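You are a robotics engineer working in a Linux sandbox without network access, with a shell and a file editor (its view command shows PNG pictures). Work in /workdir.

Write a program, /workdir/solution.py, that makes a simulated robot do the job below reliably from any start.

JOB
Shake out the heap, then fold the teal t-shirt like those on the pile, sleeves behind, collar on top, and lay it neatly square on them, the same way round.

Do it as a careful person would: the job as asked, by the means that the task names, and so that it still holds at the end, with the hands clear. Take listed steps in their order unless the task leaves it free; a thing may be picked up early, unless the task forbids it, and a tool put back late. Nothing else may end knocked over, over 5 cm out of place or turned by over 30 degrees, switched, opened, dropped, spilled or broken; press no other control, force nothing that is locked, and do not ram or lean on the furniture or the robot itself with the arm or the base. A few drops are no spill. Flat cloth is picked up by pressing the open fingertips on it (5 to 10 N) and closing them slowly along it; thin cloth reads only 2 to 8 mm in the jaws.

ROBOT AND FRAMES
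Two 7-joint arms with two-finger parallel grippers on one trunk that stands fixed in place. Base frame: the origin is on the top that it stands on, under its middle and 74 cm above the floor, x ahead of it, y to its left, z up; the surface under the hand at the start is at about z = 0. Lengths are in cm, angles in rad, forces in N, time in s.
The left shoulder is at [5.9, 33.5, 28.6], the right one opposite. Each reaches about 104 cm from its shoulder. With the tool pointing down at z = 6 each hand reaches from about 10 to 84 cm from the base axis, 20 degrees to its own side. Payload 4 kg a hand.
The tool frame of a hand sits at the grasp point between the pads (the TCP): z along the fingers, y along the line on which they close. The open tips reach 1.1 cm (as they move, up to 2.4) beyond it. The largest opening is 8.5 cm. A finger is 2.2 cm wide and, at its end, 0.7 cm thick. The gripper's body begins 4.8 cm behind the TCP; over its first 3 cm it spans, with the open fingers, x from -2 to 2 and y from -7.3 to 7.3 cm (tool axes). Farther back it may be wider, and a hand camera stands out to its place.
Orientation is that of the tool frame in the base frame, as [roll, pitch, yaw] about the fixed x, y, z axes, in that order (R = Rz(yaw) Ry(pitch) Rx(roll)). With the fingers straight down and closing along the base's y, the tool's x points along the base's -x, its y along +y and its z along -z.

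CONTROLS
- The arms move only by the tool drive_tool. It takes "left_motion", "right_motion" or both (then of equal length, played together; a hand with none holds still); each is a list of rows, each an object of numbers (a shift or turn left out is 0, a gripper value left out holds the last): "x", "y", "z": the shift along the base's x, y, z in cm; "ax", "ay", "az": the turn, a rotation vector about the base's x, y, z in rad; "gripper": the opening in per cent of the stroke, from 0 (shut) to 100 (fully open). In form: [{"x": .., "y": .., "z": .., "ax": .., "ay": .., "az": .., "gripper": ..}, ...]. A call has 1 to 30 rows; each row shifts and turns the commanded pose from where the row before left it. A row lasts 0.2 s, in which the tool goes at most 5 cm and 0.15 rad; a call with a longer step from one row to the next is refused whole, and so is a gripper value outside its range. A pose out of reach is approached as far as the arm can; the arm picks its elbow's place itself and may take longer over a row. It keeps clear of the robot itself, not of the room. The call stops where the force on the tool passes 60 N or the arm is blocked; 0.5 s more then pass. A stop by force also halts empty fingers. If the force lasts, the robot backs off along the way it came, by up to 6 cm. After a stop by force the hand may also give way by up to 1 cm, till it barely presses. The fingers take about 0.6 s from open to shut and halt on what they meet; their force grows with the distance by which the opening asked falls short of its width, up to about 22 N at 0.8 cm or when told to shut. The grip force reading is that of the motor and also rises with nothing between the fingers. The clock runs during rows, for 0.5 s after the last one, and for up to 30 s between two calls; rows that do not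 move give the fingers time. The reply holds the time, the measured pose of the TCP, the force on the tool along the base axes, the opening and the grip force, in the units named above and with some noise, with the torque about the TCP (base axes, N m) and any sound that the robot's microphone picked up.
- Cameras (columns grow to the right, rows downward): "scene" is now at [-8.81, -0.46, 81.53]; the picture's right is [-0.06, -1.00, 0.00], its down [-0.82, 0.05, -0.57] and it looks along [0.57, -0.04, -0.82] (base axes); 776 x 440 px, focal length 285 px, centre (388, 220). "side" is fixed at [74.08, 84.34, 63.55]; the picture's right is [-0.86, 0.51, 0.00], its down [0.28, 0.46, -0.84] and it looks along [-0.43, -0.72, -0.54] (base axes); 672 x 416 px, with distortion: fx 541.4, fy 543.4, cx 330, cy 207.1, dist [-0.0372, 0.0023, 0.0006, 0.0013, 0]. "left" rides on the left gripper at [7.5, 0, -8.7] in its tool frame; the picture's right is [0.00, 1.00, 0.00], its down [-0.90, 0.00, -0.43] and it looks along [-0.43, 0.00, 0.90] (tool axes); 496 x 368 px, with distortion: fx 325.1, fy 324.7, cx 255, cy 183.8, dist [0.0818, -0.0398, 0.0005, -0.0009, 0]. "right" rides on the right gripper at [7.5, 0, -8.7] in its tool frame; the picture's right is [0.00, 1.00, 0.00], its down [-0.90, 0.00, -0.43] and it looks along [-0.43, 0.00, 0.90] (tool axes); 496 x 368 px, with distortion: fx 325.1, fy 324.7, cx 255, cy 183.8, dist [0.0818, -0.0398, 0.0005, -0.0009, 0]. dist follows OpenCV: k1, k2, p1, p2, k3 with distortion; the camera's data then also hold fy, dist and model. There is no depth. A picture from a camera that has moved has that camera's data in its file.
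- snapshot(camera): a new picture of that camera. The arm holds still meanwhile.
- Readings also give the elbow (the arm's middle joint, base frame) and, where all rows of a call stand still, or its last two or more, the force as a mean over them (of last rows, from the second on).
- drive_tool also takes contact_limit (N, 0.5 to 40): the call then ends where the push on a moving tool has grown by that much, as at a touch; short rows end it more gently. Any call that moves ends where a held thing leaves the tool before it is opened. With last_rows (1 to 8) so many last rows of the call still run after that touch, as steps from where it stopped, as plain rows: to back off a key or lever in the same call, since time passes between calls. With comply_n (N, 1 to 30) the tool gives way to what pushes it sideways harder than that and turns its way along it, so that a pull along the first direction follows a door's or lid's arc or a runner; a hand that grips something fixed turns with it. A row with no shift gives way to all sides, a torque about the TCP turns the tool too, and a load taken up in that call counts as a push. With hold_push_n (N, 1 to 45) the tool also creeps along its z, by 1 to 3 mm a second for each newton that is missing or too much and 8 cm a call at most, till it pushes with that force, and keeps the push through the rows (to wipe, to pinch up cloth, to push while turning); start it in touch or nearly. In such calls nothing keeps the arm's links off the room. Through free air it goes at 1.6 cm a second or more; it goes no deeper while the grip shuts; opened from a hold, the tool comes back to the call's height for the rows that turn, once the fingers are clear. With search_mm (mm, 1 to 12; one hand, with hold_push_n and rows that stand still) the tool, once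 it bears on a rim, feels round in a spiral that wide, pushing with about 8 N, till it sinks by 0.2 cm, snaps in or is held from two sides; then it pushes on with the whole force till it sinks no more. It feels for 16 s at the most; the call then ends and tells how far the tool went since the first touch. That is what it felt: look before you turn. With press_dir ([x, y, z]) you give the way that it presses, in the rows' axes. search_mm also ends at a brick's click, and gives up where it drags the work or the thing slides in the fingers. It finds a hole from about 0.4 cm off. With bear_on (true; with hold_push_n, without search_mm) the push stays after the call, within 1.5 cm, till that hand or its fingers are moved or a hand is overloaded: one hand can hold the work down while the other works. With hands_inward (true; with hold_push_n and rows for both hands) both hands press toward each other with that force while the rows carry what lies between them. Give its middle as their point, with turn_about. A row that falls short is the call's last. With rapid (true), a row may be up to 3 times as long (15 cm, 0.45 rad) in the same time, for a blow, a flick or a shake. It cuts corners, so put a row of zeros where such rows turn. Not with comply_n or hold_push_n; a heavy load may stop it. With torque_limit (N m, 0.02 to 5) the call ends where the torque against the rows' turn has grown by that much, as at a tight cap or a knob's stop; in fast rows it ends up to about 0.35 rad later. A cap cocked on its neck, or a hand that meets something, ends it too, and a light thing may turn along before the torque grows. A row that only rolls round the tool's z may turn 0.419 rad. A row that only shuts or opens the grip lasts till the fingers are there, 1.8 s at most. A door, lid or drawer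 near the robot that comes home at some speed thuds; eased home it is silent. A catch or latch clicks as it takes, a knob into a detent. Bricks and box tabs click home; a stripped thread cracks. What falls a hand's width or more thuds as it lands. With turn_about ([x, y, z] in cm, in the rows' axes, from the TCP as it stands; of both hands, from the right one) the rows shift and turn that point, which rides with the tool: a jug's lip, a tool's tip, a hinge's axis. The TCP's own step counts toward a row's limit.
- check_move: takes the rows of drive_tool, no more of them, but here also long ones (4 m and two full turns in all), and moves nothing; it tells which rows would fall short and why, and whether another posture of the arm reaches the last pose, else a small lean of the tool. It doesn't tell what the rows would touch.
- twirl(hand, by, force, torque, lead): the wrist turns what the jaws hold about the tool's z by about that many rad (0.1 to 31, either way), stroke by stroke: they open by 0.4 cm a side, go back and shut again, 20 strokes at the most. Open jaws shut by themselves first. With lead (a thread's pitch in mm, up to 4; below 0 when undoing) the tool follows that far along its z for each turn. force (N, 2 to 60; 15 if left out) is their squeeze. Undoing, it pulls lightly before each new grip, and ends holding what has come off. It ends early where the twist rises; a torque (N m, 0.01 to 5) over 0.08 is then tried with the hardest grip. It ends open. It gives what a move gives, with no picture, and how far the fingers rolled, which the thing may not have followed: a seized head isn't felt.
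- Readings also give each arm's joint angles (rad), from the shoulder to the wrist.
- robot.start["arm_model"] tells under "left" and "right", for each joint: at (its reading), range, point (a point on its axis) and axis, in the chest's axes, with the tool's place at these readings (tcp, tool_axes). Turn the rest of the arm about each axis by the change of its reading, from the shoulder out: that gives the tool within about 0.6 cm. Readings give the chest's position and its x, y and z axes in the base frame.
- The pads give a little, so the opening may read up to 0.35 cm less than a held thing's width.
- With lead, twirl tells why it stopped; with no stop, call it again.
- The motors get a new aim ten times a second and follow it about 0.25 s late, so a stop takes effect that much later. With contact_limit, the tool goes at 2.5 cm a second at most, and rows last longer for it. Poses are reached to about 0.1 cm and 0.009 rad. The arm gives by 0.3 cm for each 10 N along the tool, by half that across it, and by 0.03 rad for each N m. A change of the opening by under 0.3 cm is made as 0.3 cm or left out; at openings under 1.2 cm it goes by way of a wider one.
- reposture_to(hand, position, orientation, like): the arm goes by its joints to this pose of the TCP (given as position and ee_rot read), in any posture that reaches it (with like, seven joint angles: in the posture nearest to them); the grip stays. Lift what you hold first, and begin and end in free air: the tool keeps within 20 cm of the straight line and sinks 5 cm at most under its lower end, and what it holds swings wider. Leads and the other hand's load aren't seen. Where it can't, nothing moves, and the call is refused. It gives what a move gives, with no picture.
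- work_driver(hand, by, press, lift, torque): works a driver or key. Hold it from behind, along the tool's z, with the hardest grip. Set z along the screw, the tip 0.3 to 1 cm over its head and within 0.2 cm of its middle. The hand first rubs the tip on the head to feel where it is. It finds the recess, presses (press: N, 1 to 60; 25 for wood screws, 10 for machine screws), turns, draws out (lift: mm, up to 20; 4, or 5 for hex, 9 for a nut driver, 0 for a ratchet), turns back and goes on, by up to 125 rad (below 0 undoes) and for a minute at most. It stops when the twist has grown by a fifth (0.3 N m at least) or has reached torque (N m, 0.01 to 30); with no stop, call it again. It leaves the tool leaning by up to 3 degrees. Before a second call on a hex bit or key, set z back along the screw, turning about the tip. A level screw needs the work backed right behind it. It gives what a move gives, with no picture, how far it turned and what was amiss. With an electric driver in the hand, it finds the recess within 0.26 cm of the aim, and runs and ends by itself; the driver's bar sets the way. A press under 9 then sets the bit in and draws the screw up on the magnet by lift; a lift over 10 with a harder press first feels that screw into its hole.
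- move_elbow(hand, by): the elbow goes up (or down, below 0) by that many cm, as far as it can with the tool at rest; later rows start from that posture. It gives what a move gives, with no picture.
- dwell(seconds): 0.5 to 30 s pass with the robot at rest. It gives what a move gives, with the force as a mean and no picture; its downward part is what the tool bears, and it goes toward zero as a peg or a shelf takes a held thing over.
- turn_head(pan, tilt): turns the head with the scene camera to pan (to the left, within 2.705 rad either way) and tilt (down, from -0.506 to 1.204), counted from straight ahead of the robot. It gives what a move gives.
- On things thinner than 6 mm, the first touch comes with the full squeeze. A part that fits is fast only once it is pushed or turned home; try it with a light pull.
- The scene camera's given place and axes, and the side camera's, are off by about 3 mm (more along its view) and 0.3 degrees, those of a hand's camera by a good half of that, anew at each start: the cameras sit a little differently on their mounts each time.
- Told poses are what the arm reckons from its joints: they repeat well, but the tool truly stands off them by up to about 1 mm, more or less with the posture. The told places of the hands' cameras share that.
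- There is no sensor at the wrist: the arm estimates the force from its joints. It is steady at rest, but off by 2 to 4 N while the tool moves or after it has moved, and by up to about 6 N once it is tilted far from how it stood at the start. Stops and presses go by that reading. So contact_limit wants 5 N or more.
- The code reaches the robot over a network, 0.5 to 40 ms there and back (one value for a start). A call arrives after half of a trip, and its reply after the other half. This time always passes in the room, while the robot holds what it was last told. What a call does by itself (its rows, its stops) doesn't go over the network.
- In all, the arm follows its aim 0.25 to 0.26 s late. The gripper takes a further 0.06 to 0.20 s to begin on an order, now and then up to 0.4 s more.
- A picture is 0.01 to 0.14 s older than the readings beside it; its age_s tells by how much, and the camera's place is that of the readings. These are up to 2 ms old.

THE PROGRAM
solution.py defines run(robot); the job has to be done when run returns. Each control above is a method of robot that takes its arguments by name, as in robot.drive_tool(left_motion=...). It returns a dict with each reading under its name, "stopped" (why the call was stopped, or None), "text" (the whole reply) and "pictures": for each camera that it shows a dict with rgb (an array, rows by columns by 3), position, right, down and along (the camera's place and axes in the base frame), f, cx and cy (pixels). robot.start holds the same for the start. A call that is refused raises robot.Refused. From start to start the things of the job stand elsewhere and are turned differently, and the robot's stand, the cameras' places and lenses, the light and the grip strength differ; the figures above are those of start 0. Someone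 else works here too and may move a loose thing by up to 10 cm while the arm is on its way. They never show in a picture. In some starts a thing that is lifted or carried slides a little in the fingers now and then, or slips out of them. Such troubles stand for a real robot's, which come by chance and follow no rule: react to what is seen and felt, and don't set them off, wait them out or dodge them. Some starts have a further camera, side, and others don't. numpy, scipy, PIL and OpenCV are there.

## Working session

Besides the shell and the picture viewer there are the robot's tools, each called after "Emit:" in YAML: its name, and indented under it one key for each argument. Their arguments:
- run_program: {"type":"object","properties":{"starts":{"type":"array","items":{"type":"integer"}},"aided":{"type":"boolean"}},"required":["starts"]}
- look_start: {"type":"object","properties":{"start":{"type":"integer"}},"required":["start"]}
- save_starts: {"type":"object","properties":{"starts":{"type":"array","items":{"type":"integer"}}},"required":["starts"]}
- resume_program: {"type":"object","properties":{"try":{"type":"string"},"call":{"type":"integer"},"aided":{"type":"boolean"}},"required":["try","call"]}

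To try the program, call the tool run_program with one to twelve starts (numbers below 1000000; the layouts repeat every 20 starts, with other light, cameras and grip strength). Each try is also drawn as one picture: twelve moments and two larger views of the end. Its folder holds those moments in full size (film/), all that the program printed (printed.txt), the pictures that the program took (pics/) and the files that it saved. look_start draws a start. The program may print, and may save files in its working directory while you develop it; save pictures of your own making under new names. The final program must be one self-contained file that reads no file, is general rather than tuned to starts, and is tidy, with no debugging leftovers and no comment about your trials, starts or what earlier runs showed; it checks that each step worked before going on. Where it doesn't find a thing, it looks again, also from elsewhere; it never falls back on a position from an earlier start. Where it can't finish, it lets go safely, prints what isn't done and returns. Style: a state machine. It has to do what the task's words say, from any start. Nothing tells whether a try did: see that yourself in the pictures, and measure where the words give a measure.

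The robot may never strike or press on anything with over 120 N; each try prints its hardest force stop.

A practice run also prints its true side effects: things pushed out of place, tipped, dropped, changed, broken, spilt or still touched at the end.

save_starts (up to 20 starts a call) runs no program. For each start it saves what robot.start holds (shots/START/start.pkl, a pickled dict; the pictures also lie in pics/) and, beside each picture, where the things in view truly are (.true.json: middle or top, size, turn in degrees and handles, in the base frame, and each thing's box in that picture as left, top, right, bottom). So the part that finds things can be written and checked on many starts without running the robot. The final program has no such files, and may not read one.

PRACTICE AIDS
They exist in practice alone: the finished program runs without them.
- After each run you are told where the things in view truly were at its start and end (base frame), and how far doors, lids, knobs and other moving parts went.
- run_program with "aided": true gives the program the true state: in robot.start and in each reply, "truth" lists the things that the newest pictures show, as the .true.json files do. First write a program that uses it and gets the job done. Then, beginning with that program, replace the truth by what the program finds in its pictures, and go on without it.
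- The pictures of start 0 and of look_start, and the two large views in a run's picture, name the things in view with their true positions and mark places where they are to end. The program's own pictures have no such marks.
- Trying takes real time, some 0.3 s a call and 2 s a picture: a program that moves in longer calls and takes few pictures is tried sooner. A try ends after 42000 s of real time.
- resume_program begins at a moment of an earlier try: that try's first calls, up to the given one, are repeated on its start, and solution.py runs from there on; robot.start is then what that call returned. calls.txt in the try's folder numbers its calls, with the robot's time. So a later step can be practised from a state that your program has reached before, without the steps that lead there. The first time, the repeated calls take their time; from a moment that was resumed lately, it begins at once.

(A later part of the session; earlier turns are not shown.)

```bash
cd /workdir && wc -l src/*.py && cat mk.sh
```

```text
  196 src/a_geo.py
  180 src/b_see.py
  237 src/c_shirt.py
  284 src/d_arms.py
  258 src/e_plan.py
  505 src/f_job.py
 1660 total
#!/bin/sh
# ./mk.sh [dev file]  -> solution.py
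cat src/*.py $1 > solution.py
```

```bash
cd /workdir && cat src/f_job.py
```

```text
# ---------------------------------------------------------------- the job

HEAD = dict(pan=0.0, tilt=1.0)
MOST_STEPS, MOST_SHAKES, MOST_SECONDS = 100, 10, 800.0
FULL_STRETCH = 47.0          # a shirt drawn out this far lies between two opposite corners
HEAP_AREA = 450.0            # a shirt this small is heaped so high that only its near rim is seen in its true place
DOWN, UNKNOWN, UP = 1, 0, -1         # how the shirt's front lies
SHOW = np.array([44.0, 0.0])         # where the head camera sees the hanging shirt
ROUNDING = np.array([1.4, 0.9])      # by so much the creases lie farther apart than the edges that are seen


class GiveUp(Exception):
    """The job cannot be finished."""


class Pile:
    """The folded shirts on their board, as measured from above."""

    def __init__(self, middle, collar, size, top, emblem):
        self.middle, self.collar, self.size, self.top, self.emblem = middle, collar, size, top, emblem
        self.frame = Frame(middle + (size[0] / 2 - MIDDLE[1]) * direction(collar), collar + np.pi)

    def footprint(self, margin):
        corners = np.array([[1, 1], [1, -1], [-1, -1], [-1, 1]]) * (self.size / 2 + margin)
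        return self.middle + turned(corners, self.collar)

    def body(self):
        return np.r_[at_height(self.footprint(1.0), 0.0), at_height(self.footprint(0.8), self.top)]

    def matches(self, other):
        """Whether another pile has this one's edges, and its emblem about where this one has it."""
        sticking_out = np.abs(turned(other.footprint(0.0) - self.middle, -self.collar)) - self.size / 2
        return sticking_out.max() < 2.6 and length(other.emblem - self.emblem) < 5.6


def emblem_near(view, place, radius):
    """The middle of the whole yellow emblem nearest to a place, or None."""
    found = []
    for part in blobs(morph(view.yellow, cv2.MORPH_CLOSE, 0.25), 18):
        ring = morph(part, cv2.MORPH_DILATE, 1.75) & ~morph(part, cv2.MORPH_DILATE, 1.0)
        middle = PLACES[part].mean(0)
        if view.teal[ring].mean() > 0.6 and view.seen[ring].all() and length(middle - place) < radius:
            found.append(middle)
    return min(found, key=lambda middle: length(middle - place), default=None)


def cloth_in(view, least_area=60):
    cloth = morph(view.teal, cv2.MORPH_OPEN, 0.25)
    cloth |= view.yellow & morph(cloth, cv2.MORPH_CLOSE, 2.5)
    return blobs(morph(cloth, cv2.MORPH_CLOSE, 0.5), least_area)


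class Job:
    """A state machine: each state is a method that returns the next one."""

    def __init__(self, robot):
        self.robot, self.arms, self.matcher = robot, Arms(robot), Matcher()
        self.table = self.pile = self.planner = None
        self.shirt = self.view = self.frame = self.plan = None
        self.grips = []              # where the shirt was last let go
        self.misses = []             # where pinches have missed it since
        self.face = UNKNOWN
        self.history = []            # the states so far
        self.hold = None             # the hold by which it was laid as it lies
        self.resume = None           # the state that follows a setback

    def run(self):
        state = self.survey
        while state is not None:
            if state != self.let_go:
                opening = state in (self.shake, self.stretch, self.spread, self.smooth, self.loosen)
                late = opening and self.arms.reading["clock"] > MOST_SECONDS
                if late or len(self.history) >= MOST_STEPS or self.history.count("shake") > MOST_SHAKES:
                    raise GiveUp("too many attempts")
                self.resume = self.inspect if self.planner else self.survey
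            self.history.append(state.__name__)
            try:
                state = state()
            except (Setback, self.robot.Refused) as setback:
                print(f"{self.history[-1]}: {setback}")
                state = self.let_go
            if self.history[-4:] == ["let_go"] * 4:
                raise GiveUp("the arms cannot be freed")

    # ---- looking

    def survey(self):
        """Finds the table and the pile, and plans the use of the table."""
        tries = self.history.count("survey")
        if tries > 4:
            raise GiveUp("the pile is not to be found")
        self.robot.turn_head(**HEAD)
        self.arms.park()
        view = View([self.arms.picture("scene")] + (self.look_around() if tries > 1 else []), 0.0)
        self.table = find_table(view)
        if self.table is None:
            raise Setback("the table is not in view")
        wood = is_wood(view.colour) & view.seen & self.table & morph(view.teal, cv2.MORPH_DILATE, 4.0)
        parts = [part for part in cloth_in(view) if (part & self.table).any()]
        if not parts:
            raise Setback("no shirt is in view")
        parts.sort(key=lambda part: -area(wood & ~part & morph(part, cv2.MORPH_DILATE, 4.0)))
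        self.pile = self.measure_pile(0.95 * PLACES[parts[(tries > 2) % len(parts)]].mean(0))
        self.planner = Planner(self.table, self.pile)
        return self.inspect

    def look_around(self):
        """Pictures from both hands, and from the head turned to either side."""
        pictures = [self.arms.picture(hand) for hand in HANDS]
        for pan in (0.7, -0.7):
            self.robot.turn_head(pan=pan, tilt=HEAD["tilt"])
            pictures.append(self.arms.picture("scene"))
        self.robot.turn_head(**HEAD)
        return pictures

    def measure_pile(self, place):
        """Measures the pile from two places above it."""
        hand, picture = self.arms.overhead(place + 16.0 * direction(np.arange(8) * np.pi / 4), heights=[50])
        here, other = self.arms.pose[hand], HANDS[hand == "left"]
        turns = np.array([-2.4, -1.6, 1.6, 2.4, np.pi])
        beside = shifted(here, 15.0 * direction(here[3] + turns))
        margins = ease({hand: beside[:, None], other: PARKED[other][None, None]})
        self.arms.move(leg({hand: beside[np.argmax(np.minimum(margins, 5.0) - np.abs(turns))]}, FAST))
        pictures, sights = [self.arms.picture(hand), picture], []
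        for picture in pictures:
            emblem = emblem_near(View([picture], 0.0), place, 25.0)
            if emblem is None:
                raise Setback("the pile is not where it seemed to be")
            sights.append((emblem, (picture["position"][:2] - emblem) / picture["position"][2]))
        apart, closing = sights[0][0] - sights[1][0], sights[1][1] - sights[0][1]
        top = float(apart @ closing / (closing @ closing))
        emblem = sights[1][0] + top * sights[1][1]
        view = View(pictures[1:], top - 0.6)
        part = next((part for part in cloth_in(view, 300) if sample(part, emblem)), None)
        if part is None or not 1.0 < top < 15.0:
            raise Setback("the pile cannot be measured")
        middle, angle, size = rectangle(filled(hull(outline(part))))
        quarter = max(range(4), key=lambda k: direction(angle + k * np.pi / 2) @ (middle - emblem))
        return Pile(middle, angle + quarter * np.pi / 2, size[::-1] if quarter % 2 else size, top, emblem)

    def watch_pile(self):
        """Parks the hands, and measures the pile anew where its emblem has moved."""
        self.arms.park()
        for camera in (HANDS[int(self.pile.middle[1] < 0)], "scene"):
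            emblem = emblem_near(View([self.arms.picture(camera)], self.pile.top), self.pile.emblem, 12.0)
            if emblem is not None:
                break
        if emblem is not None and length(emblem - self.pile.emblem) > 1.5:
            pile = self.measure_pile(self.pile.middle + emblem - self.pile.emblem)
            if np.abs(pile.size - self.pile.size).max() < 2.0 and pile.top < self.pile.top + 1.2:
                self.pile, self.planner = pile, Planner(self.table, pile)
            self.arms.park()

    def see_shirt(self, pictures, height):
        self.view = View([without(picture, self.pile.body()) for picture in pictures], height)
        near = morph(self.table, cv2.MORPH_DILATE, 2.0)
        parts = [part for part in cloth_in(self.view) if area(part & near) > 0.5 * area(part)]
        self.shirt = parts[0] if parts else None
        return self.shirt is not None

    def look_down(self, part, level, heights, edge=None):
        """The shirt's shape, seen from straight above; it should lie on a part of the pattern."""
        for _ in range(3):
            expected = self.frame.to_table(part)
            if not self.see_shirt([self.arms.overhead(dotted(expected))[1]], level):
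                raise Setback("the shirt is not where it was left")
            shift = PLACES[self.shirt].mean(0) - PLACES[filled(expected)].mean(0)
            if length(shift) < 3.5:
                break
            self.frame = Frame(self.frame.middle + shift, self.frame.neck)
        shape = Shape(self.shirt, self.frame, heights, edge)
        self.frame = shape.frame
        return shape

    def inspect(self):
        """Looks at the shirt on the table and chooses how to open it further."""
        self.watch_pile()
        picture = self.arms.picture("scene")
        if not (self.see_shirt([picture], 0.6) or self.see_shirt([picture] + self.look_around(), 0.6)):
            raise GiveUp("the shirt is not on the table")
        if self.grips and area(self.shirt) > 0.45 * cv2.contourArea(PATTERN.astype(np.float32)):
            flat = self.matcher.fit(self.shirt, self.view.seen, True)[0]
            printed = area(self.view.yellow & morph(self.shirt, cv2.MORPH_ERODE, 2.0)) > 10
            if flat.overlap > 0.84:
                self.face = UP if printed else DOWN if self.face == UNKNOWN else self.face
                shape = Shape(self.shirt, flat.frame, TORSO)
                if self.face == DOWN and self.lies_flat(shape):
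                    self.frame = shape.frame
                    return self.fold_first_side
            fit = flat if flat.overlap > 0.86 else self.matcher.fit(self.shirt, self.view.seen, False)[0]
            ways = [(BY_HEM, 3.5, self.smooth), (BY_SHOULDERS, 4.0, self.loosen), (BY_HEM, 7.0, self.smooth)]
            ways.insert(0 if printed or self.face == UP else 2, (BY_SIDE, 10.0, self.spread))
            for hold, tolerance, state in ways:
                self.plan = hold is not self.hold and self.plan_hang(fit, hold, tolerance)
                if self.plan:
                    return state
        if len(self.grips) == 1 and len(self.misses) < 3 and longest_way(self.shirt)[1] > FULL_STRETCH:
            return self.stretch
        return self.shake

    def corner(self, fit, point):
        """A corner of the pattern as the outline shows it, or None; a cuff may have slid into its sleeve."""
        rim = outline(self.shirt)
        if point[1] == SEAM[1]:
            return rim[length(rim - fit.locate(point, point)[0]).argmin()]
        outward = on_side(unit([1.0, 0.1] if point[1] else [1.0, -1.0]), np.sign(point[0]))
        for back in (0.0, 4.0) if point[1] else (0.0,):
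            corner = corner_near(rim, *fit.locate(point - back * outward, outward), 6.5)
            if corner is not None:
                return corner
        return None

    def lies_flat(self, shape):
        """Whether the shirt lies smooth, at its full size, with both sleeves out and where the hands can fold it.

        Faults that the folds will hide are allowed where more hanging has not removed them."""
        leeway = np.clip(self.history.count("smooth") - 1, 0, 3)
        hem, shoulders = shape.ends([-13, -7, 0, 7, 13])[0], shape.ends([-9, -7, 7, 9])[1]
        lengths, panel = shoulders - np.median(hem), filled(shape.frame.to_table(PANEL)) & self.shirt
        least_margin = min(min(self.planner.folding_margins(self.planner.best_flat)) - 1.0, -1.0)
        return (shape.widths().min() > 31.5 - 0.4 * leeway and np.ptp(hem) < 2.8 + 0.4 * leeway
                and lengths.mean() > 44.0 - leeway and lengths.min() > 42.5 - leeway
                and min(side * shape.sleeve(side)[0] for side in (1, -1)) > 18.0
                and creased(self.view, panel) < 0.03 + 0.004 * leeway
                and abs(wrap(shape.frame.neck - self.planner.best_flat.neck)) < 0.6 + 0.4 * leeway
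                and min(self.planner.folding_margins(shape.frame)) > least_margin - 0.5 * leeway)

    def plan_hang(self, fit, hold, tolerance):
        """The best paths by which to hang the shirt up and the hand at the hold's first corner, or None.

        The corners must lie bare, clear of the pile and within a tolerance of where the pattern has them."""
        options = []
        for side in (1, -1) if fit.overlap > 0.82 else ():
            grips, doubt, line = [], 0.0, hold.axes(side)[1]
            for point, inset in zip(on_side(hold.corners, side), on_side(hold.insets, side)):
                corner, (place, (along, inset)) = self.corner(fit, point), fit.locate(point, [line, inset])
                bare = fit.cover(point) < -2.5 or abs(fit.beyond_fold(point)) < 3.5
                if corner is None or not bare or length(place - corner) > tolerance or self.missed_at(corner) > 2:
                    break
                grip = corner + inset + unit(inset) * self.missed_at(corner)
                if sample(self.planner.off_pile, grip) > 1.0:
                    grips.append(poses(grip, 0.0, heading_of(along)))
                    doubt += length(place - corner)
            if len(grips) < 2:
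                continue
            for margin, paths, first in self.ways_to_hang(grips, hold.span - 5.0, hold.depth + 7.0):
                lays = {face: self.planner.flat_lay(hold, at(paths, -1), first, side * face)[0] for face in (DOWN, UP)}
                worth = np.mean([max(lays[face], lays[-face] - 3.0) for face in ([self.face] if self.face else lays)])
                options.append((min(margin, 1.0) + worth - 0.3 * doubt, paths, first))
        return max(options, key=lambda option: option[0])[1:] if options else None

    def ways_to_hang(self, grips, span, height):
        """Paths from two pinches to the shirt hanging across in front of the robot, for either hand first."""
        grips = np.array(grips)
        line = grips[1, :2] - grips[0, :2]
        span = min(span, length(line) + 4.0)
        for first in HANDS:
            goal = np.pi / 2 * (-1 if first == "left" else 1)
            turn = wrap(goal - heading_of(line))
            hanging = poses(SHOW + np.outer([-0.5, 0.5], span * direction(goal)), height,
                            grips[:, 3] + wrap(heading_of(line) - grips[:, 3]) + turn)
            tracks = carried(grips, hanging, [0.0, 0.0, 0.5, 1.0])
            tracks[..., 2] = [0.0, 6.0, 0.6 * height, height]
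            for margin, paths in each_way(tracks, first):
                margin = min(margin, 10 * (2.0 - abs(turn)))
                if margin > -2.0:
                    yield margin, self.arms.unwound(paths), first

    # ---- pinching

    def missed_at(self, place):
        return sum(length(place - miss) < 6.0 for miss in self.misses)

    def pinch(self, goals, pinch, retry=None):
        """Pinches the shirt if it still lies as it was seen; after a miss the state retry may try twice more."""
        otherwise = self.resume
        if retry and self.history[-5::2] != [retry.__name__] * 3:
            self.resume = retry
        self.arms.approach(goals, pinch)
        now = View([without(self.arms.picture("scene"), self.pile.body())], 0.6)
        bare = morph(self.view.seen & ~self.view.teal & ~self.shirt, cv2.MORPH_ERODE, 2.5)
        if area(morph(now.teal & bare & self.table & (self.planner.off_pile > 8), cv2.MORPH_OPEN, 0.5)) > 25:
            raise Setback("the shirt has been moved")
        self.arms.pinch(goals, pinch)
        self.misses += [goal[:2] for hand, goal in goals.items() if not self.arms.holds(hand)]
        self.arms.check_hold(goals)
        self.misses, self.hold, self.resume = [], None, otherwise

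    # ---- opening the shirt

    def shake(self):
        """Takes the shirt by one end, shakes it and draws it out over the table."""
        way, _ = longest_way(self.shirt)
        ways = [way, -way, *direction(np.arange(12) * np.pi / 6)]
        middle, options = PLACES[self.shirt].mean(0), []
        for tip, outward in (tip_of(self.shirt, way) for way in ways):
            missed = self.missed_at(tip)
            worth = min(length(tip - grip) for grip in self.grips or [middle]) - 3.0 * missed ** 2
            if area(self.shirt) < HEAP_AREA:
                worth -= 0.3 * length(tip)
            for (hand, other), flip in itertools.product((HANDS, HANDS[::-1]), (0.0, np.pi)):
                grip = poses(tip - (AT_TIP.inset + 1.2 * missed) * outward, 0.0, heading_of(outward) + flip)
                grip[3] = azimuth(hand, grip) + wrap(grip[3] - azimuth(hand, grip))
                margin = min(ease({hand: grip[None], other: PARKED[other][None]}),
                             sample(self.planner.room, grip[:2]) + 2.0)
                options.append((worth + 5 * min(margin - 1.0, 0.0) + 0.05 * margin, hand, grip))
        _, hand, grip = max(options, key=lambda option: option[0])
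        self.pinch({hand: grip}, AT_TIP)
        self.draw_out(hand)
        return self.inspect

    def draw_out(self, hand):
        """Shakes the shirt that one hand holds and draws it out over the table."""
        path, here = self.planner.lane(hand), self.arms.pose[hand]
        self.face = UNKNOWN
        high = {hand: reaching(hand, poses(0.5 * (path[0, :2] + path[2, :2]), 66.0, path[1, 3]))}
        self.arms.move(leg({hand: in_reach(hand, shifted(here, z=max(18.0 - here[2], 0.0)))}, FAST),
                       leg(high, FAST), *shaking(high, 2, 10.0), leg({hand: path[0]}, FAST))
        self.arms.check_hold([hand])
        self.arms.follow({hand: path}, [7.0] * 4, 70)
        self.grips = [path[-3, :2]]

    def hang(self, paths, pinch, widest, strokes):
        """Pinches the shirt with both hands, lifts it, pulls it just taut and shakes it."""
        def apart(by):
            line = unit(self.arms.pose["left"][:2] - self.arms.pose["right"][:2])
            return {hand: shifted(self.arms.pose[hand], sign * by / 2 * line) for hand, sign in zip(HANDS, (1, -1))}

        self.pinch(at(paths, 0), pinch)
        self.face = UNKNOWN
        self.arms.move(leg(at(paths, 1)), leg(at(paths, 2), FAST), leg(at(paths, 3), FAST))
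        self.arms.check_hold(HANDS)
        span = length(self.arms.pose["left"][:2] - self.arms.pose["right"][:2])
        taut = self.arms.move(leg(apart(max(widest - span, 1.0)), 0.5), contact_limit=6.0)
        self.arms.check_hold(HANDS)
        eased = apart(-2.0 if taut else 0.0)
        self.arms.move(leg(eased), *shaking(eased, strokes, 7.0), leg(rows=1))
        self.arms.check_hold(HANDS)

    def lay(self, paths):
        """Carries the hanging shirt to the start of the paths and lays it along them."""
        way = carried(*(np.array([pair[hand] for hand in HANDS]) for pair in (self.arms.pose, at(paths, 0))), [0.5, 1])
        self.arms.move(*[leg(dict(zip(HANDS, way[:, i]))) for i in (0, 1)], leg(rows=1))
        self.arms.follow(paths, [BRISK, BRISK, BRISK, STEADY], 45)
        self.grips = [path[-3, :2] for path in paths.values()]

    def stretch(self):
        """Lifts the drawn-out shirt by both ends and lays it down, which leaves it folded just once."""
        way, _ = longest_way(self.shirt)
        grips = []
        for sign in (-1, 1):
            tip, outward = tip_of(self.shirt, sign * way)
            grips.append(poses(tip - (AT_END.inset + self.missed_at(tip)) * outward, 0.0, heading_of(sign * outward)))
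        chord = length(grips[1][:2] - grips[0][:2])
        options = [(min(margin, 1.0) + self.planner.sheet_lay(at(paths, -1))[0], paths)
                   for margin, paths, _ in self.ways_to_hang(grips, chord - 2.0, 44.0)]
        if not options:
            return self.shake
        self.hang(max(options, key=lambda option: option[0])[1], AT_END, 54.0, 1)
        self.lay(self.planner.sheet_lay(self.arms.pose)[1])
        return self.inspect

    def hang_and_lay(self, hold):
        """Hangs the shirt up open, looks for its print and lays it flat, face down if the arms can."""
        paths, first = self.plan
        self.hang(paths, AT_CORNER, hold.widest, hold.strokes)
        start, end = self.arms.pose[first], self.arms.pose[HANDS[first == "left"]]
        line = unit(end[:2] - start[:2])
        along, depth = np.meshgrid(np.arange(4, length(end[:2] - start[:2]), CELL), np.arange(5, 40, CELL))
        colour, seen = resample(self.arms.picture("scene"), at_height(start[:2] + along[..., None] * line, start[2] - depth))
        near_side = left_of(line) * np.sign(-left_of(line) @ start[:2])
        shows_print = area(is_yellow(colour) & seen & morph(is_teal(colour), cv2.MORPH_CLOSE, 3.0)) > 1.0
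        side = hold.side_for(line, near_side if shows_print else -near_side)
        down, up = (self.planner.flat_lay(hold, self.arms.pose, first, s) for s in (side, -side))
        face = DOWN if down[0] > min(up[0] - 2.0, -3.5) else UP
        self.lay(down[1] if face == DOWN else up[1])
        self.face, self.hold = face, hold
        return self.inspect

    def spread(self):
        """Opens the shirt by the hem and the cuff of one side, which lets either face be laid down."""
        return self.hang_and_lay(BY_SIDE)

    def loosen(self):
        """Hangs the shirt by its shoulders, so that a turned-over hem falls open."""
        return self.hang_and_lay(BY_SHOULDERS)

    def smooth(self):
        """Hangs the shirt by its hem and lays it down smooth."""
        return self.hang_and_lay(BY_HEM)

    # ---- folding

    def fold(self, tracks, pinch, retry):
        """Runs a fold in the way that is easiest for the arms, and lets go."""
        ways = [both_hands(self.frame.tracks(tracks), first) for first in HANDS]
        paths = self.arms.unwound(max(ways, key=lambda way: way[0])[1])
        self.pinch(at(paths, 0), pinch, retry)
        self.arms.follow(paths, [BRISK] * 5 + [STEADY], 38)

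    def fold_side(self, shape, side, crease, retry):
        """Folds a side over along a line that is so far from the middle."""
        corner = corner_near(self.frame.to_pattern(outline(self.shirt)), on_side(HEM, side), unit([side, -1.0]), 7.0)
        if corner is None:
            raise Setback("a corner of the hem is not flat")
        starts = np.array([corner + [-side * AT_SIDE.inset, 1.5], shape.sleeve(side)])
        starts[:, 0] -= side * 0.7 * np.array([self.missed_at(place) for place in self.frame.to_table(starts)])
        self.fold(side_fold_tracks(side, starts, crease), AT_SIDE, retry)

    def fold_first_side(self):
        """Folds one side with its sleeve onto the back."""
        shape = self.look_down(PATTERN, 0.4, TORSO)
        self.fold_side(shape, 1, self.pile.size[1] / 2, self.fold_first_side)
        return self.fold_second_side

    def fold_second_side(self):
        """Folds the other side, so that the shirt gets the width of those on the pile."""
        half = (self.pile.size[1] + ROUNDING[1]) / 2
        shape = self.look_down(np.minimum(PATTERN, [half + 1.0, 99]), 0.5, BODY, half)
        folded, flat = shape.sides()
        if np.abs(folded - half).max() > 2.5 or abs(flat[:len(TORSO)].mean() + HEM[0]) > 3.0:
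            raise Setback("the first side is not folded straight")
        self.fold_side(shape, -1, half, self.fold_second_side)
        return self.fold_half

    def fold_half(self):
        """Folds the hem up to the shoulders."""
        shape = self.look_down(np.clip(PATTERN, [-12, -9], [12, 99]), 0.6, BODY)
        widths = shape.widths()
        if np.abs(widths - self.pile.size[1]).max() > 4.0:
            raise Setback("the sides are not folded straight")
        spacing = widths[:3].mean() / 2 - 1.8
        crease = shape.ends([-7, -6, 6, 7])[1].mean() - self.pile.size[0] - ROUNDING[0] - 0.6
        hem = shape.ends([spacing, -spacing])[0] + 0.5 * bool(self.misses)
        self.fold(half_fold_tracks(hem, crease, spacing), AT_HEM, self.fold_half)
        return self.stack

    def stack(self):
        """Takes the folded shirt by its fold and lays it on the pile, which turns its front up."""
        self.watch_pile()
        shape = self.look_down(np.array([[-13, 19.0], [13, 19], [13, 48], [-13, 48]]), 1.0, BODY[BODY > 25])
        low, high = np.percentile(shape.points, [0.5, 99.5], axis=0)
        size = (high - low)[::-1]
        if np.abs(size - self.pile.size - ROUNDING).max() > 2.4 or area(self.shirt) < 0.84 * size.prod():
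            raise Setback("the shirt is not folded square")
        end = (size[0] + self.pile.size[0]) / 2 - AT_FOLD.gathered + 0.8
        fold = shape.ends([GRIP_SPACING, -GRIP_SPACING])[0]
        paths = self.arms.unwound(self.planner.stacking(self.frame, fold, end)[1])
        self.pinch(at(paths, 0), AT_FOLD, self.stack)
        self.arms.move(*[leg(at(paths, i), STEADY) for i in range(1, 4)])
        self.arms.check_hold(HANDS)
        self.resume = self.check_stack
        self.arms.move(*[leg(at(paths, i), STEADY) for i in range(4, 8)])
        self.arms.check_hold(HANDS)
        self.arms.follow(paths, [STEADY] * 4, 40)
        return self.check_stack

    def check_stack(self):
        """Ends the job if the shirt lies square on the pile."""
        self.resume = self.take_back if self.history[-3] == "check_stack" else self.check_stack
        now = self.measure_pile(self.pile.middle)
        if now.top < self.pile.top + 0.7:
            return self.inspect
        if not self.pile.matches(now):
            raise Setback("the shirt does not lie square on the pile")
        self.arms.park()
        return None

    def take_back(self):
        """Lifts the shirt straight off the pile and draws it out over the table."""
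        hand = HANDS[int(self.pile.middle[1] < 0)]
        grip = poses(self.pile.middle, self.pile.top + 1.0)
        grip[3] = azimuth(hand, grip)
        self.arms.approach({hand: grip}, ON_PILE)
        self.arms.pinch([hand], ON_PILE)
        self.arms.check_hold([hand])
        self.arms.move(leg({hand: reaching(hand, shifted(grip, z=45.0))}))
        self.draw_out(hand)
        return self.inspect

    # ---- after a setback

    def let_go(self):
        """Puts down whatever is still held and clears the hands."""
        self.arms.settle(HANDS)
        lifted = [hand for hand in HANDS if self.arms.holds(hand) and self.arms.pose[hand][2] > 8.0]
        try:
            if lifted and self.history[-2] != "let_go":
                other = HANDS[lifted[0] == "left"]
                self.arms.release([other])
                self.arms.travel({other: PARKED[other]})
                self.draw_out(lifted[0])
        finally:
            self.arms.release(HANDS)
        return self.resume


def run(robot):
    job = Job(robot)
    try:
        job.run()
    except GiveUp as reason:
        print(f"The shirt is not folded and on the pile: {reason}.")
```

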